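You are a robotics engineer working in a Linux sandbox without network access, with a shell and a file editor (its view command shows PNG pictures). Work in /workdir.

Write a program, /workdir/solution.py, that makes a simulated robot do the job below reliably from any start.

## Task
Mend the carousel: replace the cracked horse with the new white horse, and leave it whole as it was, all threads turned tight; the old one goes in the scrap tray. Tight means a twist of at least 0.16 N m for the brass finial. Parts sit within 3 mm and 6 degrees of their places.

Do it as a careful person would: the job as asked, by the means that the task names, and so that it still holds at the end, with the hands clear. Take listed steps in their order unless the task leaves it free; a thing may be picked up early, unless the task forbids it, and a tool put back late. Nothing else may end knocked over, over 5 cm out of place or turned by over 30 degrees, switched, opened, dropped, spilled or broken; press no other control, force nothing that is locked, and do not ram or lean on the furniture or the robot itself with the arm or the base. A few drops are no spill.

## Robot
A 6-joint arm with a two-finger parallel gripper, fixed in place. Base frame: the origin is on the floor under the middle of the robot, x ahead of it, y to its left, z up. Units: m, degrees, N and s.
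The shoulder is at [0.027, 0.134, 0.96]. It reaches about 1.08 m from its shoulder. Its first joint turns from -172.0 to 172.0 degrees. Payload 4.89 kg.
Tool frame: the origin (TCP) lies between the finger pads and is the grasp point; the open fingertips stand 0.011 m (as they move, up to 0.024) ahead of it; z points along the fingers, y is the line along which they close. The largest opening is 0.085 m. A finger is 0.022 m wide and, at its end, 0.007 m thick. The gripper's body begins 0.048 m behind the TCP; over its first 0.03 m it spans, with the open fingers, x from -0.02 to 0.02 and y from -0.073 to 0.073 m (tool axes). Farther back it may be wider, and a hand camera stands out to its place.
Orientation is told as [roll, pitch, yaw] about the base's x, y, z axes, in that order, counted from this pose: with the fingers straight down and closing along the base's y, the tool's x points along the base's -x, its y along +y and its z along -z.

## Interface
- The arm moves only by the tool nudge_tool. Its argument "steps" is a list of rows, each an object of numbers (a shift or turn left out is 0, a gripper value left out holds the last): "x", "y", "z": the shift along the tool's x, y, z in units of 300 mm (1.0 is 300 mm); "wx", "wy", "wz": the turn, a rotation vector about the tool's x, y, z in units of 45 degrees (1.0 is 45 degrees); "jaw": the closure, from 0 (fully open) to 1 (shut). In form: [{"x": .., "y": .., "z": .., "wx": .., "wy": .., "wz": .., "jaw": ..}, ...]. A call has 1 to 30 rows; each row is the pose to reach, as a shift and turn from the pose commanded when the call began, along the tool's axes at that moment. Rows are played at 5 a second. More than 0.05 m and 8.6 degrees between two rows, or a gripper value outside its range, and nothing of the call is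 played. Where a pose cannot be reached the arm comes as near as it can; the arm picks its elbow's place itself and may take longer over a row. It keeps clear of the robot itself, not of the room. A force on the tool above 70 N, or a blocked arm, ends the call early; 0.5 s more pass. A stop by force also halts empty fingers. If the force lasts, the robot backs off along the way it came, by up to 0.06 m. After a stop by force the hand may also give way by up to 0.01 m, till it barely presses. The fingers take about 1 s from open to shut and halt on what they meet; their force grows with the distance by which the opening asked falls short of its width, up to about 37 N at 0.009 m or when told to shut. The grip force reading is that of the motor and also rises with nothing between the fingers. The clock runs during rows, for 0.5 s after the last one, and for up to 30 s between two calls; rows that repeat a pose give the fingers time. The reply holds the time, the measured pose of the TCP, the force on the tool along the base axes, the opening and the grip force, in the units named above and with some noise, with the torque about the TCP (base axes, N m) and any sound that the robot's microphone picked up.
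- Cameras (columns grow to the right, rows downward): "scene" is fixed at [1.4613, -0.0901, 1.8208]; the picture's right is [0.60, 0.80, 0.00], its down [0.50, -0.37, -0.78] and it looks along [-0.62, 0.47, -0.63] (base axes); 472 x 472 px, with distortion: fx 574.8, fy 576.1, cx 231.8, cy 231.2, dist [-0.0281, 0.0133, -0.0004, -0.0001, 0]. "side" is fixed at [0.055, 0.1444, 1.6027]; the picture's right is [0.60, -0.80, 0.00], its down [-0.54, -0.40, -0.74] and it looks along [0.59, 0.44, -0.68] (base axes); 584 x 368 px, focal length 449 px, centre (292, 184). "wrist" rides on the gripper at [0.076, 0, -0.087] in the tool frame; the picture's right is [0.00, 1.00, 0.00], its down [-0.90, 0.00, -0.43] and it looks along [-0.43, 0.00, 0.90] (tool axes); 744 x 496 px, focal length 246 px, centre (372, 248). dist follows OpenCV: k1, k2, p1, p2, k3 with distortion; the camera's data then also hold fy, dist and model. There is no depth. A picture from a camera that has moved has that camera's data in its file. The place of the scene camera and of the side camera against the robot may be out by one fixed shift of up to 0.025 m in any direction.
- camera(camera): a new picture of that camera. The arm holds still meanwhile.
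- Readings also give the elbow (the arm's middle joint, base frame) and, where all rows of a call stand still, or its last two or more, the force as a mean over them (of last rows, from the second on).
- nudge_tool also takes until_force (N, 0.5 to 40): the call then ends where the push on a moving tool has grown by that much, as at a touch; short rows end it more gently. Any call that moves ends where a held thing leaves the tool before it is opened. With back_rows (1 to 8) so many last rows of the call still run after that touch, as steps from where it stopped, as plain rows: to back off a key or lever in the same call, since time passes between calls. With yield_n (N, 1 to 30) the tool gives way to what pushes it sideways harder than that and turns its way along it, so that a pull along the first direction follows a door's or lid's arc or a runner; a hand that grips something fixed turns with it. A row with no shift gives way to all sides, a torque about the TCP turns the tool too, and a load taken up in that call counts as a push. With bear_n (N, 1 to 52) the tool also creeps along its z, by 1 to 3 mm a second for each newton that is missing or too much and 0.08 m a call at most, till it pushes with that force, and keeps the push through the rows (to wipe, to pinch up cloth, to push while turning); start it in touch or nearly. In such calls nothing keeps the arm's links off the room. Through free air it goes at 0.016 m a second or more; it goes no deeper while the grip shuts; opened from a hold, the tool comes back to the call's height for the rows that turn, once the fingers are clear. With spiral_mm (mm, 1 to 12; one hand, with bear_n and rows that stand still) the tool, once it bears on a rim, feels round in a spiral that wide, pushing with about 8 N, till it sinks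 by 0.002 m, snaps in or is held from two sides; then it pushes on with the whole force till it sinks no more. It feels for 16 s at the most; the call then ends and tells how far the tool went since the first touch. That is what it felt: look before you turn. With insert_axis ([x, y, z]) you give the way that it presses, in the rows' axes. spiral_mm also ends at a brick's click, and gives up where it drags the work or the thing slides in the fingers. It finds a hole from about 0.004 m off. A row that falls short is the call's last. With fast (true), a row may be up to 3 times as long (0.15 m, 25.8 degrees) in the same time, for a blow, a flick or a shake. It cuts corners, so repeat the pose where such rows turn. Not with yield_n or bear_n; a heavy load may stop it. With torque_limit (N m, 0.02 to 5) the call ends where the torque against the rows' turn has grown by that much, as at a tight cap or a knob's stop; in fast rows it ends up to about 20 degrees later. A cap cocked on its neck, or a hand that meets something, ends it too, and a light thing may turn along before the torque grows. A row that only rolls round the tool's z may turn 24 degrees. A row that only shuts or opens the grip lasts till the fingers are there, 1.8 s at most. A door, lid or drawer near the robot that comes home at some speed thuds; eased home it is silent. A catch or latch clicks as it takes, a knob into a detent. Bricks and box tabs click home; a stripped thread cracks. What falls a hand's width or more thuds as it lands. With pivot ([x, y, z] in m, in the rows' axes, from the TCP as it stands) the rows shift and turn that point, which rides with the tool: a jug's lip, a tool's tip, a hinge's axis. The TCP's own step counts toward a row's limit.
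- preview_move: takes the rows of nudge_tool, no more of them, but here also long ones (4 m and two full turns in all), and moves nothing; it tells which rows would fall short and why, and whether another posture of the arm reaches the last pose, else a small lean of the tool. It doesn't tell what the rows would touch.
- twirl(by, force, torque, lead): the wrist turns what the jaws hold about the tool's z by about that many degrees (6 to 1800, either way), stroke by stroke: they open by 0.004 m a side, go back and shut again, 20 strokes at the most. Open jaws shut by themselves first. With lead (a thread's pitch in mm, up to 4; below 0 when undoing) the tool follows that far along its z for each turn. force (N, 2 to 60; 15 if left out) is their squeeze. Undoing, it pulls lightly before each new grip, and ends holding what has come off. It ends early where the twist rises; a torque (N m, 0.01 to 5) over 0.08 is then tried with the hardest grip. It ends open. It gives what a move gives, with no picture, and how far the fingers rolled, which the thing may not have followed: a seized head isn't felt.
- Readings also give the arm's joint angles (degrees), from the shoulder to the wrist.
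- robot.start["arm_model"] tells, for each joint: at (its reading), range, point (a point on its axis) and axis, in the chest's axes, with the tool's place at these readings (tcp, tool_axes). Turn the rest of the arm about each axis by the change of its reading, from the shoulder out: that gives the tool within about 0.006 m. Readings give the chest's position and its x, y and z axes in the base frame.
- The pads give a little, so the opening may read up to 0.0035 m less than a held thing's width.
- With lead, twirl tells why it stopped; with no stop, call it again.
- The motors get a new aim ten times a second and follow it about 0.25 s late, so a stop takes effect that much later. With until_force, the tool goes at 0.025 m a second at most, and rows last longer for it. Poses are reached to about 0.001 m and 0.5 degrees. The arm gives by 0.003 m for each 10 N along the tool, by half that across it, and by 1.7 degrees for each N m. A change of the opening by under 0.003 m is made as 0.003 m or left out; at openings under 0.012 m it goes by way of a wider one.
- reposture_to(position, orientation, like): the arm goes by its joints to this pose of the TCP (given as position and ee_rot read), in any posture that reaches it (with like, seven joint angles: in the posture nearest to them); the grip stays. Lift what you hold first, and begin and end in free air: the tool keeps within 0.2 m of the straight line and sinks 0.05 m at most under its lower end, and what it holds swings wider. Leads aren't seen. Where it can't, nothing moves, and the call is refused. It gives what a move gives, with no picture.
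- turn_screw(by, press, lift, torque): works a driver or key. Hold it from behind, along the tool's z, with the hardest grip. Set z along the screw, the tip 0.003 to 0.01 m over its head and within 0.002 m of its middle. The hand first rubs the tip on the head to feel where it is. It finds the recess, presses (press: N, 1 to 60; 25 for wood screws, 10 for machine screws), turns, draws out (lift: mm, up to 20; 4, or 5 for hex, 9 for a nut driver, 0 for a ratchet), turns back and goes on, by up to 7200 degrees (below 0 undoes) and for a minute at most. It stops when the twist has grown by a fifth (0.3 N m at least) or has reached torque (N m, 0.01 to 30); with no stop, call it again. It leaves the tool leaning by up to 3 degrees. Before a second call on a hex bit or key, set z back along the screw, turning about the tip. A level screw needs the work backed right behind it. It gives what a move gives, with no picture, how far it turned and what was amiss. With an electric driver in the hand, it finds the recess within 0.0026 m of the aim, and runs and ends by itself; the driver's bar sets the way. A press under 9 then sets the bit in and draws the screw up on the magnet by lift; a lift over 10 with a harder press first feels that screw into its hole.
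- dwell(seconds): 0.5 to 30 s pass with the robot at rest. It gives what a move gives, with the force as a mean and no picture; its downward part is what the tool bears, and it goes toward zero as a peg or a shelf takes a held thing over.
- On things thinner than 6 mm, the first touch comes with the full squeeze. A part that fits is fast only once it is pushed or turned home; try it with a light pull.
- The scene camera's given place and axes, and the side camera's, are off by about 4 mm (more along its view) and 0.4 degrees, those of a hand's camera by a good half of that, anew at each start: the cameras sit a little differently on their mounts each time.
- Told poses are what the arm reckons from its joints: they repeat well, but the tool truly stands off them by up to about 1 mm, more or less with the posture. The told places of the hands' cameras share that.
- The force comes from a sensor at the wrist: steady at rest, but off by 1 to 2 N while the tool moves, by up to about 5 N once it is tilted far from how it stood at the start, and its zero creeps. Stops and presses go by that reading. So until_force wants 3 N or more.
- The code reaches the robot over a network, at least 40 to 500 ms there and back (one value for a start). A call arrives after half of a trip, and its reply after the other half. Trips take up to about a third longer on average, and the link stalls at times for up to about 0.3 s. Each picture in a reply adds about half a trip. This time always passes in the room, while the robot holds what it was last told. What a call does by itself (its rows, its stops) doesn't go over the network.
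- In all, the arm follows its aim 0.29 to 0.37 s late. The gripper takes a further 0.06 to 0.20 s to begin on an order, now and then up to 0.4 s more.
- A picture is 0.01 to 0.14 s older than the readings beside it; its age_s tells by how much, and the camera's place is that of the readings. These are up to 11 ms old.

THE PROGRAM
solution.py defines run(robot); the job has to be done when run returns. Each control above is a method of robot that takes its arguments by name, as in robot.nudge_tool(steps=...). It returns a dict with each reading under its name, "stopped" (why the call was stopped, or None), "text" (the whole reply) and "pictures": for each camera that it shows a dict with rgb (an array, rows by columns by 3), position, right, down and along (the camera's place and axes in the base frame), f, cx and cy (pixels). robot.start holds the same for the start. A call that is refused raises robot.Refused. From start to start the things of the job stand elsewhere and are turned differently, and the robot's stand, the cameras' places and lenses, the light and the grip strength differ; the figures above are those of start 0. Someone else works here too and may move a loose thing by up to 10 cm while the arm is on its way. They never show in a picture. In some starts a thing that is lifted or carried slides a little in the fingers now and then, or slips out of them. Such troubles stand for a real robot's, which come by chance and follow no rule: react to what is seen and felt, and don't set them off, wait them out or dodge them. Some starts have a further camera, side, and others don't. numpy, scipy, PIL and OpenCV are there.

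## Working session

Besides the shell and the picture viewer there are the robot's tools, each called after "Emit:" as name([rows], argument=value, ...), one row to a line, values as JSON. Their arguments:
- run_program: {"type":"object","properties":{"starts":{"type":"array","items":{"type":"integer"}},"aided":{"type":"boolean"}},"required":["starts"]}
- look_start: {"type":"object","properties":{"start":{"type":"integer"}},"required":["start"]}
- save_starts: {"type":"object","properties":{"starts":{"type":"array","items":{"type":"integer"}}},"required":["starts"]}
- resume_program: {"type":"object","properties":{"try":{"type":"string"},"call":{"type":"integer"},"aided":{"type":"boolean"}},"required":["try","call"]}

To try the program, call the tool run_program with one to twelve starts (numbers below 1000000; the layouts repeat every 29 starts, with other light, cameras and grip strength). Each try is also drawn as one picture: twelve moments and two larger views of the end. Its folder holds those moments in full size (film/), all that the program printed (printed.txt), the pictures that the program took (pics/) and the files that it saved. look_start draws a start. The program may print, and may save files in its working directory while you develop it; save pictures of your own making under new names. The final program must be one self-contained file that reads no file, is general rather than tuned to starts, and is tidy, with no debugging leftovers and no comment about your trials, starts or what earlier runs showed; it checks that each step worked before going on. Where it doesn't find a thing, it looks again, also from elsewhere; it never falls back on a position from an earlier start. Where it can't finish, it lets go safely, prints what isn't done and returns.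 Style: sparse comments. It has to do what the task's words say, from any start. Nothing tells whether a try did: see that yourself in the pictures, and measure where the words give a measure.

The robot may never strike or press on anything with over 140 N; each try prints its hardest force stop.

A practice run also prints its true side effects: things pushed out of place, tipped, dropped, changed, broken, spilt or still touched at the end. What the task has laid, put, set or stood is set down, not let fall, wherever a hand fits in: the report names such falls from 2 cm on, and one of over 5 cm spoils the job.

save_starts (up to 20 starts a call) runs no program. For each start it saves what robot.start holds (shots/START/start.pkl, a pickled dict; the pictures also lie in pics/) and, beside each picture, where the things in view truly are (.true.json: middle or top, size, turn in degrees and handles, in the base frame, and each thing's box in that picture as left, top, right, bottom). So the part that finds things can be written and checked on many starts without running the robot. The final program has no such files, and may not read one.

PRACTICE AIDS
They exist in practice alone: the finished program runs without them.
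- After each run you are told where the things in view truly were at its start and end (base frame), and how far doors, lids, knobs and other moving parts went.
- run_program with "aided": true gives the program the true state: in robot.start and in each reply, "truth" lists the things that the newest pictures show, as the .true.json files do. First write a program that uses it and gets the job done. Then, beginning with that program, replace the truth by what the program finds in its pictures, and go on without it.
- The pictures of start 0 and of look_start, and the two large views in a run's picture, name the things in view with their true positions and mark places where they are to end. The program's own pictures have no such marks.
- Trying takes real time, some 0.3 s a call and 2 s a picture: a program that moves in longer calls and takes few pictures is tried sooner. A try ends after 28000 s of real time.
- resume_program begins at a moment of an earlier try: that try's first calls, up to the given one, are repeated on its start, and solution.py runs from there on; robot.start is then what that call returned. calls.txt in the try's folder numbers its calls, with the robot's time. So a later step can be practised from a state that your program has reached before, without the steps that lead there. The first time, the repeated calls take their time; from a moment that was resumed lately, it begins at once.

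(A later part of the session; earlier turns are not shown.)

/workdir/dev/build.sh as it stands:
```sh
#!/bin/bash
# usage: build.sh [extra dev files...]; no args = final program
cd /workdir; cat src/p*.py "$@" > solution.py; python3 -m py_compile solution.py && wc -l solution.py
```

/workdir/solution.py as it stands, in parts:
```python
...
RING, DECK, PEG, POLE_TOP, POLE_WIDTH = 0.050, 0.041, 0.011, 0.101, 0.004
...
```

```bash
cd /workdir && cat src/p5_job.py
```

```text
# ---------------------------------------------------------------- handling the parts

CRUISE, CARRY = 1.06, TABLE + 0.064
FINIAL_TCP, HUB_FOOT, POLE_PINCH = 0.0259, 0.0397, 0.086
SWINGS = np.array(sorted(range(-180, 180, 20), key=abs))
NUDGES = 0.0013 * np.vstack([np.zeros((2, 3)), heading(np.array([0, 180, 90, 270])),
                             1.6 * heading(np.array([45, 225, 135, 315]))])


def finial_grip(point, yaw):
    return hand(point + FINIAL_TCP * EZ, yaw)


def hub_grip(point, yaw, tilt=15):
    """The fingertips stay just above the roof."""
    pinch = point + (HUB_FOOT + 0.011 * np.sin(np.radians(abs(tilt)))) * EZ
    pinch += 0.0002 * (tilt - np.clip(tilt, -15, 15)) * heading(yaw)
    return backed(hand(pinch, yaw, tilt), fingertips(HUB_WIDTH))


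def pole_grip(horse, swing, tilt):
    return backed(hand(horse(POLE_PINCH * EZ), horse.yaw + 90 + swing, tilt), 0.018)


def low_grips(pinch, yaw, width, floor):
    """Grips with the fingertips on a point just above the floor, closing across that bearing."""
    for side, tilt in ((0, -40), (0, -55), (180, 30), (180, 42), (0, -20), (180, 0), (0, 0), (0, 30), (180, -20),
                       (180, -40)):
        tool = backed(hand(pinch, yaw + side, tilt), fingertips(width) - 0.009)
        yield raised(tool, max(floor(pinch) + 0.002 - tip_height(tool, width), 0))


def rests(part, point, attitudes, yaw):
    """Poses of the part at rest on the point: each of the attitudes, turned ever farther from the yaw."""
    return [part.resting(point, turned(EZ, yaw + swing) @ R) for R in attitudes for swing in SWINGS]


class Finial(Loose):
    width, balls, marks, middle = FINIAL_WIDTH, FINIAL_BALLS, FINIAL_MARKS, FINIAL_GRIP / 2 * EZ
    footprint, doubt, trust, askews = 0.03, 0.0025, 0.63, (0, 25, -25, 55, -55, 90)
    grip = staticmethod(finial_grip)

    def holds(self, pose, askew, floor):
        return [(tool, self.width) for tool in low_grips(pose(self.middle), pose.course + askew, self.width, floor)]

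    def squeezed(self, grasp):
        return Pose(grasp.p - grasp(self.middle)[1] * EY, grasp.R)

    def lying(self):
        """Attitudes in which it stays down."""
        return [self.tipped(123), self.tipped(90)]

    def standing(self):
        """Attitudes in which it stands, or from which it rights itself."""
        return [self.tipped(lean) for lean in (0, 15, 28, 38)]


class Canopy(Loose):
    width, balls, marks, middle = HUB_WIDTH, CANOPY_BALLS, CANOPY_MARKS, 0.02 * EZ
    footprint, grain = CANOPY_RADIUS + 0.006, 3
    grip = staticmethod(hub_grip)

    def holds(self, pose, askew, floor):
        """By the hub, by the rim from above and below, or by the hem from inside and outside."""
        rim = [backed(hand(0.055 * heading(a) + 0.0112 * EZ, a + 180 + askew, 106) @ upright(0 * EZ, side),
                      fingertips(0.013)) for a in SWINGS for side in (90, -90)]
        hem = [backed(hand(HEM * heading(a) + 0.008 * EZ, a + side, 180), fingertips(0))
               for a in SWINGS for side in (90, -90)]
        hub = [hub_grip(0 * EZ, yaw, tilt) for tilt in (15, 30, -30, 45, -45) for yaw in SWINGS]
        grips = (hub, self.width), (rim, 0.013), (hem, 0.003)
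        return [(pose @ tool, width) for tools, width in grips for tool in tools
                if tip_height(pose @ tool, width + 0.014) > floor((pose @ tool).p) + 0.002]

    def lying(self):
        return [self.tipped(145)]

    def standing(self):
        return [self.tipped(0)] + [self.tipped(lean) @ turned(EZ, roll)
                                   for lean in (52, 60) for roll in (0, 30, -30, 60, -60)]


class Horse(Loose):
    width, balls, marks, middle = POLE_WIDTH, HORSE_BALLS, HORSE_MARKS, 0.06 * EZ
    footprint, trust, sways, askews = 0.04, 0.57, (-10, -5, 0, 5, 10), (0, 25, -25, 45, -45)
    grip = staticmethod(finial_grip)

    def holds(self, pose, askew, floor):
        """By the top of the pole, or by the peg."""
        body = shell(pose, self.balls[(self.balls[:, 2] > 0.028) & (self.balls[:, 2] < 0.066)])
        return [(tool, self.width) for height in (0.088, 0.003)
                for tool in low_grips(pose(height * EZ), pose.course + askew, self.width, floor)
                if clearance(arm_balls(tool, self.width + 0.014), body) > 0]

    def squeezed(self, grasp):
        """The flat pads turn the pole square to them."""
        pole, pinch = grasp.R[:, 2], 0.015 * EZ
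        turn = turned(unit(np.cross(EY, pole)), np.degrees(np.arcsin(pole[1])))
        return Pose(pinch, turn) @ Pose(grasp.p - pinch, grasp.R)

    def lying(self):
        """On its side if the hand allows; else so that it topples onto its side, or as it is."""
        return [leaning(lean, side * roll) for lean, roll in ((80, 90), (90, 90), (90, 50), (90, 130))
                for side in (1, -1)] + [self.tipped(self.pose.lean)] * (self.pose.lean > 60)


class Bench:
    """The arm, the things on the sideboard, and ways to find, take and place them."""

    def __init__(self, robot):
        self.arm = Arm(robot)
        self.base = Part('carousel', base_model, base_guesses, 90)
        self.block = Part('block', block_model, block_guesses, 90)
        self.tray = Part('tray', tray_model, tray_guesses, 90, 0.45)
        self.canopy = Canopy('canopy', canopy_model, canopy_guesses, 60)
        self.finial = Finial('finial', finial_model, finial_guesses, 0.01, 0.45)
        self.old, self.new = Horse('cracked horse', horse_model), Horse('new horse', horse_model)
        self.centre = self.room = self.socket = self.held = self.grasp = self.span = None
        self.tried, self.astray = [], False

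    # ---- what stands where

    def shapes(self, *without):
        """A cloud of points for each of the carousel's upper parts, wherever it is."""
        clouds = {'column': np.vstack([disc(self.centre, 0.019, z) for z in (DECK, 0.145)]),
                  'rod': np.vstack([disc(self.centre, 0.004, z) for z in (0.145, ROD_TOP)]),
                  self.new: np.vstack([disc(self.block.pose.p, 0.03, z) for z in (0.03, 0.107)])}
        if self.socket is None:
            clouds['horses'] = np.vstack([disc(self.centre, 0.06, z) for z in (DECK, 0.142)])
        else:
            clouds.update({k: shell(socket_pose(self.base.pose, self.socket + k), HORSE_BALLS) for k in (1, 2, 3)})
        clouds.update({part: shell(part.pose, part.balls)
                       for part in (self.canopy, self.finial, self.old, self.new) if part.pose})
        return [cloud for part, cloud in clouds.items() if part not in (self.held, *without)]

    def obstacles(self, *without):
        flats = [slab(part.pose, *size) for part, size in ((self.tray, (TRAY_HALF, TRAY_TOP, TRAY_FLOOR)),
                                                           (self.block, (BLOCK_HALF, BLOCK_TOP, BLOCK_TOP)))
                 if part not in without]
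        return np.vstack([self.room.obstacles(), disc(self.centre, CANOPY_RADIUS, DECK), *flats,
                          *self.shapes(*without)])

    def floor(self, points):
        """The heights at which a thing would lie there."""
        height = DECK * (np.linalg.norm((points - self.centre)[..., :2], axis=-1) < CANOPY_RADIUS)
        for part, half, top in ((self.tray, TRAY_HALF, TRAY_FLOOR), (self.block, BLOCK_HALF, BLOCK_TOP)):
            height = np.where(np.abs(part.pose.inv()(points)[..., :2]).max(-1) < half, top, height)
        return TABLE + height

    def parking(self, part, taken=()):
        """The best free spot for a part: roomy, near the carousel and well back from the front edge."""
        obstacles, room = self.obstacles(part), self.room
        free = room.free(np.vstack([obstacles, *taken]))[::3, ::3] - part.footprint
        costs = 0.04 * room.chart.distance(self.centre) + 0.1 * np.maximum(room.front + 0.2 - room.depth, 0)
        best, spot = -1.0, None
        for xy, margin, cost in zip(room.chart.xy[::3, ::3][free > 0], free[free > 0], costs[::3, ::3][free > 0]):
            point = at_height(xy, TABLE)
            for swing in (0, 30, -30):
                if min(0.025, margin) - cost > best:
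                    tool = part.grip(point, outward(point) + swing)
                    space = min(0.025, margin, ease(tool, obstacles, part.width + 0.016))
                    if space > 0.002 and space - cost > best:
                        best, spot = space - cost, (point, outward(point) + swing)
        if spot is None:
            raise Trouble(f'there is no room for the {part.name}')
        return spot

    def parked(self, part, attitudes, taken=(), count=3):
        """Poses in those attitudes on free spots."""
        points = []
        with suppress(Trouble):
            for _ in range(count):
                points.append(self.parking(part, [*taken, *(disc(point, 0.02, 0) for point in points)])[0])
        return [pose for point in points for pose in rests(part, point, attitudes, self.room.facing + 180)]

    # ---- getting about and looking

    def travel(self, target, opening=None, height=CRUISE):
        arm, way = self.arm, []
        if gap(arm.tool.p, target.p) > 0.02 or not close(Pose(target.p, arm.tool.R), target, 1.0, 45):
            ends = [eased(raised(end, max(height - end.p[2], 0))) for end in (arm.aim, target)]
            way = ends[:1] * 2 + [from_state(state) for state in waypoints(ends, 0.04, 7.4)] + ends[1:]
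        if self.room:
            way = [self.room.off_wall(tool, arm_balls(tool, opening or arm.width)) for tool in way]
        arm.go(*way, target, opening=opening)

    def carry(self, target):
        """Takes the held part to the tool pose, no higher than what stands on the way calls for."""
        arm = self.arm
        load = placed(self.grasp, self.held.balls) + (0, 0, 0, 0.012)
        obstacles = self.obstacles()
        obstacles = obstacles[obstacles[:, 2] < TABLE + 1]
        way, heights = [], []
        for tool in [arm.aim] + [from_state(state) for state in waypoints([arm.aim, target], 0.025, 12)]:
            tool = self.room.off_wall(tool, np.vstack([arm_balls(tool, self.span), placed(tool, load)]))
            balls = np.vstack([arm_balls(tool, self.span) + (0, 0, 0, 0.003), placed(tool, load)])
            sunk = TABLE - (balls[:, 2] - balls[:, 3])[-len(load):].min()
            way.append(tool)
            heights.append(tool.p[2] + np.clip(lift_over(balls, obstacles), sunk + 0.008, sunk + ROD_TOP - 0.005))
        heights = np.array([max(heights[max(k - 1, 0):k + 2]) for k in range(len(way))])
        heights = np.minimum(np.maximum.accumulate(heights), np.maximum.accumulate(heights[::-1])[::-1])
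        heights[0], heights[-1] = max(heights[0], way[0].p[2]), max(heights[-1], way[-1].p[2])
        arm.go(*(eased(Pose(at_height(tool.p, z), tool.R)) for tool, z in zip(way, heights)), target, pace=0.03)

    def look(self):
        view = self.arm.look()
        if self.held:
            self.check_grip()
            expected = self.arm.tool @ self.grasp
            seen = self.held.in_hand(view, expected, self.arm.tool(0.02 * EZ))
            self.held.pose, self.astray = seen or expected, not seen
            self.grasp = self.arm.tool.inv() @ self.held.pose
        return view

    def overviews(self):
        away = outward(self.centre)
        for back, side, z in ((0.12, 0, 1.17), (0.12, 0.18, 1.17), (0.14, -0.18, 1.17), (0.22, 0, 1.26)):
            point = self.centre - back * heading(away) + side * heading(away + 90)
            yield eased(hand(at_height(point, z), outward(point) + 20))

    def search(self, part):
        for stance in self.overviews():
            self.travel(stance, None if self.held else FULL_OPENING)
            view = self.arm.look()
            if part.spot(view, self.centre):
                return view
        raise Lost(f'the {part.name} is not found')

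    def sight(self, part, stance, opening=None, height=CRUISE):
        """Goes to the stance that belongs to the part's place, until the part is seen to be there."""
        for _ in range(5):
            before = part.pose
            self.travel(stance(), opening, height)
            view = self.look()
            if not part.spot(view):
                self.search(part)
            elif gap(part.pose.p, before.p) < 0.008 and abs(wrap(part.pose.yaw - before.yaw)) < 10:
                return view
        raise Trouble(f'the {part.name} does not stay put')

    def close_ups(self, part, point):
        """Pictures of the point from three sides, with the other parts blanked out."""
        others, obstacles, chosen, views = self.obstacles(part), self.obstacles(), [], []

        def blocked(stance):
            return clearance(tagged(np.linspace(stance(CAMERA_AT), point + 0.015 * EZ, 20)[:-2], 0.006), others) < 0

        stances = [backed(hand(point, outward(point) + swing, tilt), distance + 0.04 * part.grain)
                   for distance in (0.07, 0.15, 0.24) for tilt in (10, 30, -10, 45) for swing in SWINGS[:-3]]
        stances = sorted((tool for tool in stances if ease(tool, obstacles, 0.045) > 0.012), key=blocked)
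        for alike, stance in product((0.9, 0.96, 0.99), stances):
            side = unit(stance(CAMERA_AT) - point)
            if len(chosen) < 3 and all(side @ unit(other(CAMERA_AT) - point) < alike for other in chosen):
                chosen.append(stance)
        for stance in sorted(chosen, key=lambda tool: abs(to_state(tool)[5] - to_state(self.arm.tool)[5])):
            self.travel(stance, 0.045)
            views.append(self.look())
            for cloud in self.shapes(part) if part is not self.canopy else ():
                views[-1].hide(cloud)
        return views

    def locate(self, part):
        """Finds a part wherever and however it has come to rest."""
        along, back = heading(self.room.facing + 90), heading(self.room.facing)
        middle = self.centre + ((self.room.front + self.room.back) / 2 - self.centre @ back) * back
        places = [part.pose(part.middle)] + [middle + side * along + depth * back for side, depth in (
            (0.16, 0.1), (0.12, -0.12), (-0.16, -0.08), (-0.1, 0.14), (0.4, 0.08), (0.4, -0.12), (-0.4, -0.12))]
        visited = []
        while places and len(visited) < 14:
            here = at_height(places.pop(0), TABLE + 0.01)
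            visited.append(here)
            views = self.close_ups(part, here)
            found = part.sightings(views, here, self.room, self.floor) if len(views) > 1 else []
            if found and found[0].support > 0.35 + 3 * gap(found[0](part.middle), here) / part.grain:
                part.adopt(found[0])
                return
            hints = [pose(part.middle) for pose in found if pose.support > 0.2]
            places[:0] = [hint for hint in hints if min(gap(hint, place) for place in visited) > 0.015][:1]
        raise Lost(f'the {part.name} is not found')

    # ---- holding

    def check_grip(self):
        if self.arm.width < 0.4 * self.span:
            part, self.held = self.held, None
            part.pose, part.fallen = self.arm.tool @ self.grasp, True
            if part is not self.canopy:
                part.pose = upright(at_height(part.pose(part.middle), TABLE))
            raise Trouble(f'the {part.name} is not in the fingers')

    def grip(self, part, tool, span=None):
        """Closes on the part. Without a span it is the usual grip, whose width is checked."""
        arm = self.arm
        arm.settle(backed(tool, 0.03))
        if arm.touch(tool, 4.0, 0.005):
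            arm.go(backed(tool, 0.03))
            raise Trouble(f'the fingers met something on their way to the {part.name}')
        arm.settle(tool)
        arm.jaws(0.0)
        self.held, self.span, self.astray = part, span or part.width, False
        self.grasp = part.squeezed(arm.tool.inv() @ part.pose)
        self.check_grip()
        if not span and abs(arm.width - part.width) > 0.0028:
            part.fallen = True
            self.release()
            raise Trouble(f'the {part.name} is not gripped properly')

    def release(self):
        arm, part = self.arm, self.held
        part.pose, self.held = arm.tool @ self.grasp, None
        arm.jaws(max(arm.width, self.span) + 0.014)
        arm.go(eased(backed(arm.tool, 0.03 if self.span == part.width else 0.06)), pace=0.015)

    def tool_for(self, place):
        return place @ self.grasp.inv()

    def plan(self, part, pose, goals, askew=0, least=0.002):
        """A grip and its span with which the part, lying in that pose, can be taken to one of the goals."""
        obstacles = self.obstacles(part)
        holds = [(part.squeezed(tool.inv() @ pose).inv(), tool, span)
                 for tool, span in part.holds(pose, askew, self.floor)
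                 if ease(tool, obstacles, span + 0.014) > least
                 and ease(backed(tool, 0.03), obstacles, span + 0.014) > max(least, 0)
                 and not any(close(tool, other, 0.004, 10) for other in self.tried)]
        return next(((tool, span) for goal, (hold, tool, span) in product(goals, holds)
                     if ease(goal @ hold, obstacles, span + 0.014) > 0.007), None)

    def stops(self, part, goals):
        """Ways to lay the part down from which it can be taken to one of the goals."""
        return (stop for stop in self.parked(part, part.lying()) if self.plan(part, stop, goals))

    def pick_up(self, part, goals):
        hold = self.plan(part, part.pose, goals)
        if not hold:
            choices = goals + list(self.stops(part, goals)), self.parked(part, part.lying(), count=8)
            plans = (self.plan(part, part.pose, aims, askew, least)
                     for least, aims, askew in product((0.002, -0.006), choices, part.askews))
            hold = next(filter(None, plans), None)
        if not hold:
            raise Lost(f'the {part.name} lies where the fingers cannot get at it')
        tool, span = hold
        self.tried.append(tool)
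        self.travel(backed(tool, 0.03), span + 0.014)
        self.grip(part, tool, span)
        self.arm.go(raised(self.arm.tool, 0.012), pace=0.006)
        self.tried.pop()

    def reachable(self, goals):
        """The first goal at which the held part can be set down, or else a stop on the way there, or any spot."""
        part, obstacles = self.held, self.obstacles()

        def choices():
            yield from goals
            yield from self.stops(part, goals)
            yield from self.parked(part, part.lying(), count=8)

        for goal in choices():
            if ease(self.tool_for(goal), obstacles, self.span + 0.014) > 0.003:
                return goal
        raise Trouble(f'there is no way to set the {part.name} down')

    def lay(self, goal):
        """Sets the held part down; the fingertips stay off the floor."""
        arm = self.arm
        self.carry(self.tool_for(raised(goal, 0.025)))
        self.look()
        tool = self.tool_for(goal)
        leeway = tip_height(tool, self.span + 0.014) - self.floor(tool.p) - 0.002
        arm.go(raised(tool, 0.014), pace=0.02)
        if not arm.touch(raised(tool, -min(leeway, 0.014))) and leeway > 0.014 and goal.lean < 10:
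            raise Trouble(f'the {self.held.name} found nothing to rest on')
        self.check_grip()
        self.release()

    def stand(self, part, taken=()):
        """Sees to it that the finial or the canopy stands free on the sideboard; gives the yaw to take it with."""
        part.fallen = True
        for _ in range(6):
            if not self.held:
                self.locate(part)
                pose, obstacles = part.pose, self.obstacles(part)
                for yaw in outward(pose.p) + np.array([0, 30, -30]):
                    if pose.lean < 12 / part.grain and pose.p[2] < TABLE + 0.003 \
                            and ease(part.grip(pose.p, yaw), obstacles, 0.045) > 0.002:
                        part.pose, part.fallen = upright(at_height(pose.p, TABLE), pose.yaw), False
                        return yaw
            goals = self.parked(part, part.standing(), taken)
            if not self.held:
                self.pick_up(part, goals)
            self.lay(self.reachable(goals))
        raise Lost(f'the {part.name} does not stand up')

    def seat(self, place, depth, holder):
        """Lowers the held part by depth into place(), feeling round where it lands on the rim."""
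        arm, part = self.arm, self.held
        for nudge in NUDGES:
            arm.settle(raised(self.tool_for(Pose(place().p + nudge, place().R)), depth + 0.003))
            rest = arm.feel()
            for _ in range(4):
                arm.touch(raised(self.tool_for(Pose(place().p + nudge, place().R)), -0.004))
                push = at_height(arm.feel() - rest, 0)
                self.check_grip()
                if (arm.tool @ self.grasp).p[2] > place().p[2] + 0.0015:
                    self.look()
                left = (arm.tool @ self.grasp).p[2] - place().p[2]
                if left < (0.0015 if depth < 0.02 else 0.003):
                    return
                if left > depth - 0.003:
                    break
                nudge = nudge + 0.0005 * unit(push)
                arm.go(raised(self.tool_for(Pose(place().p + nudge, place().R)), left + 0.001), pace=0.005)
            arm.go(raised(arm.aim, depth + 0.005 - left), pace=0.01)
            holder.spot(self.look())
            if self.astray:
                raise Trouble(f'the {part.name} has shifted in the fingers')
        raise Trouble(f'the {part.name} does not go in')
```

```bash
cd /workdir && cat src/p6_steps.py
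```

```text
# ---------------------------------------------------------------- the job

STROKE, TIGHT, ATTEMPTS = 236.0, 0.22, 5
STROKE_RISE = PITCH * STROKE / 360


class Job(Bench):
    def __init__(self, robot):
        super().__init__(robot)
        self.rise, self.threaded = 0.0, True
        self.pulled = self.scrapped = False
        self.sweep = self.canopy_yaw = None

    def survey(self):
        """Finds everything, and calibrates the hand camera on the canopy."""
        arm, canopy = self.arm, self.canopy
        chart = Chart((0, 0), 1.0, 0.006)
        maps = [np.abs(stripe_map(chart, View(picture), TABLE + CANOPY_SEAT)).astype(np.float32)
                for picture in arm.robot.start['pictures'].values()]
        for cell in chart.peaks(sum(cv2.dilate(m, np.ones((9, 9))) + 0.3 * m for m in maps), 0.2, 0.0):
            self.centre = at_height(chart.xy[cell], TABLE)
            with suppress(Trouble):
                first = self.search(canopy)
                break
        else:
            raise Trouble('the carousel is not found')
        gains = CREAM / np.median(first.colours(canopy.pose(CREAM_STRIPES))[0], 0)
        first.rgb *= gains
        arm.balance *= gains
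        facing, start = Room([first], canopy.pose.p).facing, canopy.pose
        views = [self.sight(canopy, lambda: hand(canopy.pose.p + 0.1 * EZ - 0.08 * heading(facing), facing, 25), 0.045)]
        high = min(facing + STROKE / 2, joints(finial_grip(canopy.pose.p, facing))[1] + ROLL_LIMIT - 8)
        self.sweep = high - STROKE, high
        for yaw in np.linspace(high, high - STROKE, 3):
            views.append(self.sight(canopy, lambda: self.over_finial(yaw)))
        if gap(start.p, canopy.pose.p) > 0.008:
            raise Trouble('the carousel has been moved')
        guess = upright(at_height(canopy.pose.p, TABLE + CANOPY_SEAT), canopy.pose.yaw)
        canopy.pose = fit(canopy_model, [first] + views, guess, (0.005, 0.005, 0.001, 0, 3), (6, 4, 3, 2, 2, 2),
                          np.r_[[0.003] * 3, np.radians([0.4] * 3)])
        self.centre = at_height(canopy.pose.p, TABLE)
        self.room = Room(views[1:], self.centre)
        self.room.see(first, views[0])
        for part in (self.tray, self.block):
            if not any(part.spot(view, self.centre) for view in [first] + views):
                self.search(part)
        for point, radius in ((self.centre, 0.13), (self.tray.pose.p, 0.15), (self.block.pose.p, 0.1)):
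            self.room.explain(point, radius)

    # ---- the finial

    def over_finial(self, yaw):
        return finial_grip(self.canopy.pose((0, 0, HUB_TOP + 0.03)), yaw)

    def grip_on_rod(self, yaw):
        """Grips the finial if it is seen on the rod, and tells whether it was."""
        view = self.sight(self.canopy, lambda: self.over_finial(yaw), 0.045)
        self.centre = at_height(self.canopy.pose.p, TABLE)
        self.tray.spot(view)
        self.block.spot(view)
        pose = upright(self.canopy.pose((0, 0, HUB_TOP + self.rise)))
        if not self.threaded and gold(view.colours(pose(FINIAL_MARKS[GOLD][:, :3]))[0]).mean() < 0.55:
            self.finial.fallen = True
            return False
        self.finial.pose, self.finial.fallen = pose, False
        self.grip(self.finial, finial_grip(pose.p, yaw))
        return True

    def regrip(self, yaw, opening):
        """Opens, goes round to that yaw on the carousel's axis, and closes to the opening."""
        arm = self.arm
        arm.jaws(FINIAL_WIDTH + 0.009)
        arm.roll(to_state(arm.aim)[5] - yaw)
        seen = self.canopy.match(arm.look(), self.canopy.pose)
        if seen and gap(seen.p, self.canopy.pose.p) > 0.0015:
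            self.canopy.pose = seen
        self.finial.pose = upright(self.canopy.pose((0, 0, HUB_TOP + self.rise)))
        arm.settle(finial_grip(self.finial.pose.p, yaw))
        arm.jaws(opening)
        self.grasp = self.finial.squeezed(arm.tool.inv() @ self.finial.pose)
        self.check_grip()

    def pull_test(self, force):
        """Tells whether the thread holds the finial; if not, it is lifted off the rod."""
        arm = self.arm
        low = arm.tool.p[2]
        arm.touch(raised(arm.aim, 0.008), force)
        self.check_grip()
        self.threaded = arm.tool.p[2] < low + 0.0015
        if not self.threaded:
            arm.go(Pose(at_height(arm.aim.p, low + 0.012), arm.aim.R), pace=0.004)
        return self.threaded

    def canopy_room(self):
        """The spot that is kept free for the canopy while that is still to come off."""
        due = self.canopy.pose.p[2] > TABLE + 0.05 and not self.pulled
        return [disc(self.parking(self.canopy)[0], CANOPY_RADIUS, 0)] if due else []

    def retrieve_finial(self):
        if self.finial.fallen:
            self.stand(self.finial, self.canopy_room())

    def unscrew(self):
        for _ in range(16):
            if self.threaded:
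                self.rise = min(self.rise + STROKE_RISE, THREAD)
                share = 1.0 if self.rise < THREAD else 0.5
                self.arm.roll(-share * STROKE, -share * STROKE_RISE)
            if self.rise == THREAD and not self.pull_test(3.0):
                return
            self.regrip(self.sweep[0], 0.0)
        raise Trouble('the finial does not come off')

    def remove_finial(self):
        finial = self.finial
        point, yaw = self.parking(finial, self.canopy_room())
        if not self.held:
            if not self.grip_on_rod(self.sweep[0]):
                return
            self.unscrew()
        self.look()
        self.lay(upright(point, finial.pose.yaw + yaw - to_state(self.arm.tool)[5]))
        finial.fallen = not finial.spot(self.look())

    def take_finial(self):
        finial = self.finial
        yaw = self.stand(finial)
        self.sight(finial, lambda: finial_grip(at_height(finial.pose.p, TABLE + 0.03), yaw), 0.045)
        self.grip(finial, finial_grip(finial.pose.p, yaw))
        self.arm.go(raised(self.arm.aim, 0.012), pace=0.006)

    def over_rod(self):
        canopy = self.canopy
        for _ in range(4):
            self.centre = at_height(canopy.pose.p, TABLE)
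            self.carry(finial_grip(self.centre + (ROD_TOP + 0.012) * EZ, self.sweep[1] - STROKE / 2))
            if not canopy.spot(self.look()):
                self.search(canopy)
            elif gap(self.centre, canopy.pose.p) < 0.008:
                return
        raise Trouble('the canopy does not stay put')

    def start_thread(self):
        """The fingers keep hold of the finial until its thread has caught."""
        arm = self.arm
        for nudge in NUDGES:
            self.over_rod()
            tip = at_height(self.canopy.pose.p + nudge, TABLE + ROD_TOP)
            above = self.tool_for(upright(tip + 0.01 * EZ, self.finial.pose.yaw))
            arm.settle(above)
            arm.touch(raised(above, -0.019))
            self.check_grip()
            arm.roll(STROKE / 2, step=12.0, bear_n=3.0)
            if self.pull_test(5.0):
                self.rise = THREAD - STROKE_RISE / 2
                return
        raise Trouble('the thread does not catch')

    def screw_on(self):
        arm, finial = self.arm, self.finial
        if self.held:
            ready = not finial.fallen and abs(arm.width - FINIAL_WIDTH) < 0.0028 and finial.pose.lean < 8
        else:
            ready = gap(finial.pose.p, self.canopy.pose.p) < 0.03 and self.grip_on_rod(self.room.facing)
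        if not ready:
            self.take_finial()
        if not self.threaded:
            self.start_thread()
        for _ in range(16):
            self.regrip(self.sweep[1], FINIAL_WIDTH - 0.0035)
            slow = self.rise < STROKE_RISE + 0.7 * PITCH
            stopped = arm.roll(STROKE, min(STROKE_RISE, self.rise), 9.0 if slow else 24.0, torque_limit=0.08)
            self.rise = max(self.rise - PITCH * (self.sweep[1] - to_state(arm.tool)[5]) / 360, 0.0)
            if stopped and slow:
                break
        self.rise = 0.0
        self.regrip(self.room.facing, 0.0)
        if not any('torque asked' in arm.twirl(by=180, torque=TIGHT, lead=1.0) for _ in range(3)):
            raise Trouble('the finial does not get tight')
        self.release()

    # ---- the canopy

    def take_canopy(self):
        canopy = self.canopy

        def grip():
            grips = [hub_grip(canopy.pose.p, outward(canopy.pose.p) + swing) for swing in (0, 30, -30, 60, -60)]
            obstacles = self.obstacles(canopy, 'rod')
            best = max(grips, key=lambda tool: min(ease(tool, obstacles, 0.045), 0.005))
            if canopy.pose.p[2] < TABLE + 0.05 and ease(best, obstacles, 0.045) < 0:
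                canopy.fallen = True
                raise Trouble('the canopy stands in an awkward place')
            return best

        view = self.search(canopy)
        self.tray.spot(view)
        self.block.spot(view)
        self.sight(canopy, lambda: backed(grip(), 0.035), 0.045)
        on_column = canopy.pose.p[2] > TABLE + 0.05
        if on_column:
            self.centre, self.canopy_yaw = at_height(canopy.pose.p, TABLE), self.canopy_yaw or canopy.pose.yaw
        self.grip(canopy, grip())
        self.arm.go(raised(self.arm.aim, ROD_TOP - CANOPY_SEAT + 0.008 if on_column else 0.02), pace=0.01)

    def canopy_sits(self):
        """Looks whether the canopy is on its column."""
        canopy, seat = self.canopy, upright(self.centre + CANOPY_SEAT * EZ, self.canopy.pose.yaw)
        if canopy.fallen:
            self.travel(next(self.overviews()))
        before, canopy.pose = canopy.pose, seat
        sits = canopy.spot(self.look()) and close(upright(canopy.pose.p), upright(seat.p), 0.005, 1)
        canopy.pose, canopy.fallen = canopy.pose if sits else before, not sits
        return sits

    def remove_canopy(self):
        canopy = self.canopy
        if not canopy.fallen or not self.held and self.canopy_sits():
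            point, yaw = self.parking(canopy)
            if not self.held:
                self.take_canopy()
            self.look()
            self.lay(upright(point, canopy.pose.yaw + yaw - to_state(self.arm.tool)[5]))
            canopy.fallen = not canopy.spot(self.look())
        if canopy.fallen:
            self.stand(canopy)

    def close_canopy(self):
        canopy = self.canopy
        if canopy.fallen:
            if not self.held and self.canopy_sits():
                return
            self.stand(canopy)
        if not self.held:
            self.take_canopy()
        self.look()

        def above(yaw):
            return self.tool_for(upright(self.base.pose((ROD_TOP + 0.01) * EZ), yaw))

        # As it was if the arm can do that; else turned on by whole stripes.
        turn = max(self.canopy_yaw + 60 * np.array([0, 1, -1, 2, -2, 3]), key=lambda yaw: (
            abs(wrap(to_state(above(yaw))[5] - outward(self.centre))) < 80, min(spare(above(yaw)), 0.003)))
        self.carry(above(turn))
        self.look()
        self.seat(lambda: upright(self.base.pose(CANOPY_SEAT * EZ), turn), ROD_TOP - CANOPY_SEAT - CANOPY_BORE,
                  self.base)
        self.release()
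        self.centre = at_height(self.base.pose.p, TABLE)
        if not self.canopy_sits():
            raise Trouble('the canopy does not sit on its column')

    # ---- the horses

    def place(self):
        return socket_pose(self.base.pose, self.socket)

    def find_cracked(self):
        base, facing = self.base, self.room.facing
        for swing in (0, 50, -50):
            self.travel(hand(at_height(self.centre - 0.07 * heading(facing + swing), 1.04), facing + swing, 20), 0.02)
            view = self.look()
            if not base.spot(view, self.centre):
                view = self.search(base)
            self.centre = at_height(base.pose.p, TABLE)
            tans = [tanness(view, socket_pose(base.pose, k)) for k in range(4)]
            if max(tans) > 0.3:
                self.socket = int(np.argmax(tans))
                self.old.pose = self.place()
                return
        raise Trouble('no horse looks cracked')

    def in_socket(self, horse):
        """Looks at the socket from close by, and tells whether that horse stands in it."""
        view = self.sight(self.base, lambda: backed(pole_grip(self.place(), 0, 35), 0.035), 0.018)
        self.centre = at_height(self.base.pose.p, TABLE)
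        found = horse.match(view, self.place(), 1.5)
        tan = tanness(view, self.place()) * (1 if horse is self.old else -1)
        if found and tan > 0.2 and horse_likeness(view, found) > 0.5 and close(found, self.place(), 0.003, 8):
            horse.pose = found
            return True
        return False

    def gate(self, towards):
        """A pose beside the socket by which a horse gets in or out without passing over the others."""
        steps = ((0.07, -0.01), (-0.07, -0.01), (0.045, -0.035), (-0.045, -0.035), (0, -0.05))
        return min((self.place() @ upright((x, y, CARRY - TABLE - DECK)) for x, y in steps),
                   key=lambda pose: gap(pose.p, towards))

    def beds(self):
        old = self.old
        yaw = old.pose.course if old.pose.lean > 45 else to_state(self.arm.tool)[5]
        return rests(old, self.tray.pose(TRAY_FLOOR * EZ), old.lying(), yaw)

    def take_old(self):
        """Takes the cracked horse from its socket, or from wherever it has fallen."""
        arm, old = self.arm, self.old
        if gap(old.pose.p, self.place().p) < 0.03 and self.in_socket(old):
            self.grip(old, pole_grip(old.pose, 0, 35))
            self.pulled = True
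            arm.go(raised(arm.aim, CARRY - old.pose.p[2]), pace=0.006)
            self.look()
            arm.go(self.tool_for(self.gate(self.tray.pose.p)), pace=0.03)
        elif self.pulled:
            self.scrapped = False
            self.locate(old)
            self.scrapped = self.in_tray(old.pose)
            self.pick_up(old, self.beds())
        else:
            raise Trouble('the cracked horse is not seen in its socket')

    def scrap_old(self):
        old, tray = self.old, self.tray
        if not self.held:
            self.take_old()
        for _ in range(4):
            before, carried = tray.pose, self.arm.tool @ self.grasp
            self.carry(self.tool_for(old.resting(at_height(tray.pose.p, TABLE + TRAY_TOP + 0.013), carried.R)))
            if not tray.spot(self.look()):
                self.search(tray)
            elif gap(before.p, tray.pose.p) < 0.01:
                break
        self.lay(self.reachable(self.beds()))
        self.locate(old)
        self.scrapped = self.in_tray(old.pose)
        if not self.scrapped:
            raise Trouble('the cracked horse does not lie in the tray')

    def in_tray(self, horse):
        balls = placed(self.tray.pose.inv() @ horse, HORSE_BALLS)
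        return np.abs(balls[:, :2]).max() < TRAY_HALF and (balls[:, 2] - balls[:, 3]).min() < TRAY_FLOOR + 0.005

    def take_new(self):
        """Takes the new horse off its block. Tells whether it stood there."""
        arm, new, block = self.arm, self.new, self.block

        def aloof():
            away = outward(block.pose.p)
            return eased(hand(at_height(block.pose.p - 0.06 * heading(away), 1.02), away + 20, 15))

        view = self.sight(block, aloof, 0.018)
        stand = max((upright(BLOCK_SEAT * EZ, 90 * k) for k in range(4)),
                    key=lambda pose: horse_likeness(view, block.pose @ pose))
        if horse_likeness(view, block.pose @ stand) < 0.5:
            return False
        obstacles = self.obstacles(new)

        def margin(choice):
            here, there = (pole_grip(pose, *choice) for pose in (block.pose @ stand, self.place()))
            return min(0.012, ease(here, obstacles, 0.02), spare(there), spare(raised(there, 0.03)))

        choice = max(((swing, tilt) for tilt in (25, 35, 10) for swing in (0, -15, 15, -30, 30, -45, 45)), key=margin)
        view = self.sight(block, lambda: backed(pole_grip(block.pose @ stand, *choice), 0.035), height=0.99)
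        found = new.match(view, block.pose @ stand, 1.5)
        if not found:
            return False
        new.pose = found
        self.grip(new, pole_grip(new.pose, *choice))
        arm.go(raised(arm.aim, 0.02), pace=0.006)
        return True

    def stand_new(self):
        """Puts the new horse back on its block after a fall, or else where it can be gripped for that."""
        new, block = self.new, self.block
        if not self.held:
            new.pose = new.pose or block.pose
            self.locate(new)
        yaws = sorted(block.pose.yaw + 90 * np.arange(4), key=lambda yaw: abs(wrap(yaw + 90 - outward(block.pose.p))))
        goals = [upright(block.pose(BLOCK_SEAT * EZ), yaw) for yaw in yaws]
        if not self.held:
            self.pick_up(new, goals)
        goal = self.reachable([] if self.astray else goals)
        if goal.lean > 1:
            self.lay(goal)
            return
        stand = block.pose.inv() @ goal
        self.carry(self.tool_for(raised(goal, 0.03)))
        block.spot(self.look())
        self.seat(lambda: block.pose @ stand, PEG, block)
        self.release()

    def fit_new(self):
        arm, new, base = self.arm, self.new, self.base
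        for _ in range(6):
            if self.held and self.fit_to_seat() or not self.held and self.take_new():
                break
            if not self.held and new.pose and gap(new.pose.p, self.place().p) < 0.03 and self.in_socket(new):
                return
            self.stand_new()
        else:
            raise Trouble('the new horse cannot be taken')
        base.spot(self.look())
        for _ in range(3):
            self.centre = at_height(base.pose.p, TABLE)
            self.carry(self.tool_for(self.gate(new.pose.p)))
            if not base.spot(self.look()):
                self.search(base)
            elif gap(self.centre, base.pose.p) < 0.008:
                break
        arm.go(self.tool_for(raised(self.place(), CARRY - TABLE - DECK)), pace=0.02)
        base.spot(self.look())
        self.seat(self.place, PEG, base)
        self.release()
        if not self.in_socket(new):
            raise Trouble('the new horse does not sit in its socket')

    def fit_to_seat(self):
        """Tells whether the horse is held so that the hand stays outside the carousel."""
        return ease(self.tool_for(self.place()), self.obstacles('column', 'rod'), 0.02) > 0.003 \
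            and self.grasp.inv().R[1, 2] > 0.1 and not self.astray

    # ---- when a step has failed

    def recover(self):
        """Gets the hand into free air; it keeps what it holds, unless the thread holds that too."""
        arm = self.arm
        arm.feel(2.0)
        if self.held is self.finial and self.threaded:
            self.release()
        if not self.held:
            arm.jaws(max(arm.width, 0.02) + 0.004 * (arm.width < 0.04))
        with suppress(Trouble):
            arm.go(eased(raised(arm.aim, 0.02)), pace=0.01)
        if self.held:
            self.look()

    def finish(self):
        """Puts down what is still held, and takes the hand away."""
        part = self.held
        with suppress(Trouble):
            if part:
                attitudes = part.lying() if isinstance(part, Horse) else part.standing() + part.lying()
                self.lay(self.reachable(self.parked(part, attitudes)))
        with suppress(Trouble):
            if self.centre is not None:
                self.travel(next(self.overviews()))


def run(robot):
    job = Job(robot)
    steps = [(job.survey, 'find the parts'), (job.remove_finial, 'take the finial off'),
             (job.retrieve_finial, 'stand the finial up'), (job.remove_canopy, 'take the canopy off'),
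             (job.find_cracked, 'find the cracked horse'), (job.retrieve_finial, 'stand the finial up'),
             (job.scrap_old, 'lay the cracked horse in the tray'), (job.fit_new, 'fit the new horse'),
             (job.close_canopy, 'put the canopy back'), (job.screw_on, 'screw the finial tight')]
    failures = 0
    while steps and failures < ATTEMPTS:
        step, task = steps[0]
        try:
            step()
            steps, failures = steps[1:], 0
        except (Trouble, robot.Refused) as trouble:
            failures += 3 if isinstance(trouble, Lost) else 1
            print(f'Could not {task}: {trouble}.')
            with suppress(Trouble, robot.Refused):
                job.recover()
            can_wait = step == job.retrieve_finial or step == job.scrap_old and job.pulled
            if failures >= 3 and can_wait and not job.held:
                steps, failures = steps[1:], 0
    with suppress(robot.Refused):
        job.finish()
    undone = [task for step, task in steps if step not in (job.retrieve_finial, job.scrap_old)]
    undone[:0] = ['lay the cracked horse in the tray'] * (not job.scrapped)
    print('Not done: ' + '; '.join(undone) + '.' if undone else 'The carousel is mended.')
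```

```bash
cd /workdir && grep -n "POLE_TOP" src/*.py; python3 - <<'E'
from dev.ed import sub
sub(2,"RING, DECK, PEG, POLE_TOP, POLE_WIDTH = 0.050, 0.041, 0.011, 0.101, 0.004","RING, DECK, PEG, POLE_WIDTH = 0.050, 0.041, 0.011, 0.004")
E
dev/build.sh && python3 dev/lint.py; grep -n "truth\|open(\|pickle\|import " solution.py; cat dev/hook.py | head -80; cat dev/st.py
```

```text
src/p2_parts.py:10:RING, DECK, PEG, POLE_TOP, POLE_WIDTH = 0.050, 0.041, 0.011, 0.101, 0.004
1933 solution.py
unused run
attrs stored never loaded set()
6:from contextlib import suppress
7:from copy import copy
8:from itertools import product, takewhile
10:import cv2
11:import numpy as np
12:from scipy.spatial.transform import Rotation
742:        votes *= room.open() * np.exp(-2 * chart.distance(near))
1026:    def open(self):


# ======== dev hook
import pickle as _pickle, sys as _sys, time as _time
def _ps(p): return '%s yaw %.1f lean %.1f sup %.2f' % (np.round(p.p * 1000, 1), p.yaw, p.lean, getattr(p, 'support', -1))
_n = [0]; _truth = [None]; _calls = [0]
def _who():
    f = _sys._getframe(2); out = []
    while f:
        if f.f_code.co_name not in ('run', '<module>', '<lambda>', '<listcomp>', '<genexpr>') and not f.f_code.co_name.startswith('_') and f.f_globals is globals(): out.append(f.f_code.co_name)
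        f = f.f_back
    return '.'.join(n for n in out[::-1] if n not in ('follow', 'play', 'note'))
_note = Arm.note
def _note2(self, reply, aim=None):
    _note(self, reply, aim)
    r = reply
    if 'pictures' not in r or not r['pictures']:
        extra = [l for l in r['text'].split('\n') if not any(l.startswith(k) for k in ('time', 'position', 'ee_rot', 'force', 'mean force', 'torque', 'width', 'grasp_force', 'joint', 'elbow', 'chest', 'stopped'))]
        print('  #%d %.1f %s %s %s F%s T%.2f w%.4f g%.0f q6 %.0f %s %s' % (_calls[0], r['time'], _who(), r['position'], r['ee_rot'], r.get('mean force', r['force']), r['torque'][2], r['width'], r['grasp_force'], r['joint angles'][-1], (r['stopped'] or '').split(';')[0].replace('the force on the tool changed by as much as was asked', 'TOUCH'), extra or ''))
    _calls[0] += 1
Arm.note = _note2
_look = Arm.look
def _look2(self):
    if not hasattr(self, '_cam'):
        self._cam = self.robot.camera
        def cam(**k):
            r = self._cam(**k); _calls[0] += 1; _truth[0] = r.get('truth'); return r
        self.robot.camera = cam
    v = _look(self); r = self.reply; v.name = 'v%02d' % _n[0]; _n[0] += 1
    pic = dict(self.picture)
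    _pickle.dump(dict(pic=pic, truth=_truth[0], p=self.tool.p, R=self.tool.R, width=self.width, mount=self.mount.copy(), balance=self.balance.copy(), who=_who()), open(v.name + '.pkl', 'wb'))
    print('LOOK', v.name, '#%d' % (_calls[0] - 1), r['time'], _who(), r['position'], r['ee_rot'])
    return v
Arm.look = _look2
_KEY = {'canopy': 'striped canopy', 'carousel': 'carousel base', 'finial': 'brass finial', 'block': 'wooden block', 'tray': 'scrap tray', 'cracked horse': 'cracked horse', 'new horse': 'white horse'}
def _true(name, p):
    c = [t for t in _truth[0] or [] if t['name'] == _KEY[name]]
    if not c or p is None: return ''
    t = min(c, key=lambda t: gap(t.get('centre', t.get('top')), p.p))
    return ' TRUE %s yaw %s tilt %s z %s' % (t.get('centre', t.get('top')), t.get('yaw'), t.get('tilt'), t.get('foot_top_z'))
_spot = Part.spot
def _spot2(self, view, *a, **k):
    ok = _spot(self, view, *a, **k)
    print('SPOT', self.name, getattr(view, 'name', ''), _ps(self.pose) if ok else 'NOT FOUND', _true(self.name, self.pose)); return ok
Part.spot = _spot2
_inh = Loose.in_hand
def _inh2(self, view, guess, pinch):
    p = _inh(self, view, guess, pinch)
    print('HAND', self.name, _ps(p) if p else 'UNSEEN ' + _ps(guess), 'moved', np.round((p.p - guess.p) * 1000, 1) if p else None, _true(self.name, p or guess)); return p
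Loose.in_hand = _inh2
_match = Part.match
def _match2(self, view, guess, *a, **k):
    p = _match(self, view, guess, *a, **k)
    if ('horse' in self.name or 'regrip' in _who()) and p: print('MATCH', self.name, _ps(p), 'guess', _ps(guess), _true(self.name, guess))
    return p
Part.match = _match2
_survey = Job.survey
def _survey2(self):
    _survey(self)
    print('MOUNT', np.round(self.arm.mount[:3] * 1000, 2), np.round(np.degrees(self.arm.mount[3:]), 2), _ps(self.canopy.pose), 'facing', round(self.room.facing, 1), 'front', round(self.room.front, 3), 'back', round(self.room.back, 3))
Job.survey = _survey2
_job = [None]; _init = Job.__init__
def _init2(self, robot):
    _init(self, robot); _job[0] = self
Job.__init__ = _init2
_sightings = Loose.sightings
def _sightings2(self, views, near, room, floor):
    r = _sightings(self, views, near, room, floor)
    c = (0, 0, 0.015 if 'finial' in self.name else 0.0275 if 'canopy' in self.name else 0.0505)
    print('SIGHTINGS', self.name, [v.name for v in views], 'near', np.round(near * 1000), ' | '.join('%.2f %s lean %.0f course %.0f' % (p.support, np.round(p(c) * 1000), p.lean, p.course) for p in r[:2]), _true(self.name, Pose(r[0](c)) if r else Pose(near))); return r
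Loose.sightings = _sightings2
_lay = Bench.lay
def _lay2(self, goal):
    print('LAY', self.held.name, _ps(goal), 'course %.0f' % goal.course); _lay(self, goal)
Bench.lay = _lay2
_run = run
def run(robot):
    t0 = _time.process_time()
    try:
        _run(robot)
import sys,re,glob
def story(run,maxn=22,skip=()):
    out=[]; miss=0
    for i,l in enumerate(open(f'/workdir/runs/{run}/printed.txt'),1):
        l=l.rstrip(); s=None
        m=re.match(r"SIGHTINGS (.*?) \['(v\d+)'.*?near \[(.*?)\] (?:([\d.]+) \[(.*?)\] lean (\d+) course (-?\d+))?.*?(?:TRUE \[(.*?)\] yaw \S+ tilt (\d+).*)?$",l)
        if m:
            if m[1] in skip: continue
            f=lambda t:','.join(x.strip('.') for x in t.split()) if t else ''
            tr=','.join(str(round(float(x)*1000)) for x in m[8].split(',')) if m[8] else ''
            if not m[4] or float(m[4])<0.35:
                miss+=1
                if miss>1: continue
            else: miss=0
            s=f'see {m[1]} {m[2]} near {f(m[3])}: {m[4]} {f(m[5])} l{m[6]} c{m[7]} T {tr} l{m[9]}'
        elif l.startswith('LAY'):
            m=re.match(r'LAY (.*?) \[(.*?)\].*lean (\S+).*course (\S+)',l)
            if m[1] in skip: continue
            s=f'lay {m[1]} {",".join(str(round(float(x))) for x in m[2].split())} l{float(m[3]):.0f} c{m[4]}'
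        elif l.startswith('INJECT'): s=l[:130]
        elif l.startswith('Could') and 'injected' not in l: s=l.replace('; the commanded pose is now the measured one','')[:130]; miss=0
        elif re.match(r'Traceback|\w*Error|Not done|The carousel is|.*leant|.*hardest',l): s=l[:200]
        if s: out.append(f'{i}: {s}')
    print('==',run); print('\n'.join(out if len(out)<=maxn else out[:maxn-1]+['...',out[-1]]))
if __name__=='__main__':
    import os
    for d in sorted(glob.glob(f'/workdir/runs/{sys.argv[1]}')+glob.glob(f'/workdir/runs/{sys.argv[1]}_start*'),key=lambda s:int(s.split('start')[1])):
        story(os.path.basename(d),int(sys.argv[2]) if len(sys.argv)>2 else 22,sys.argv[3:])
```

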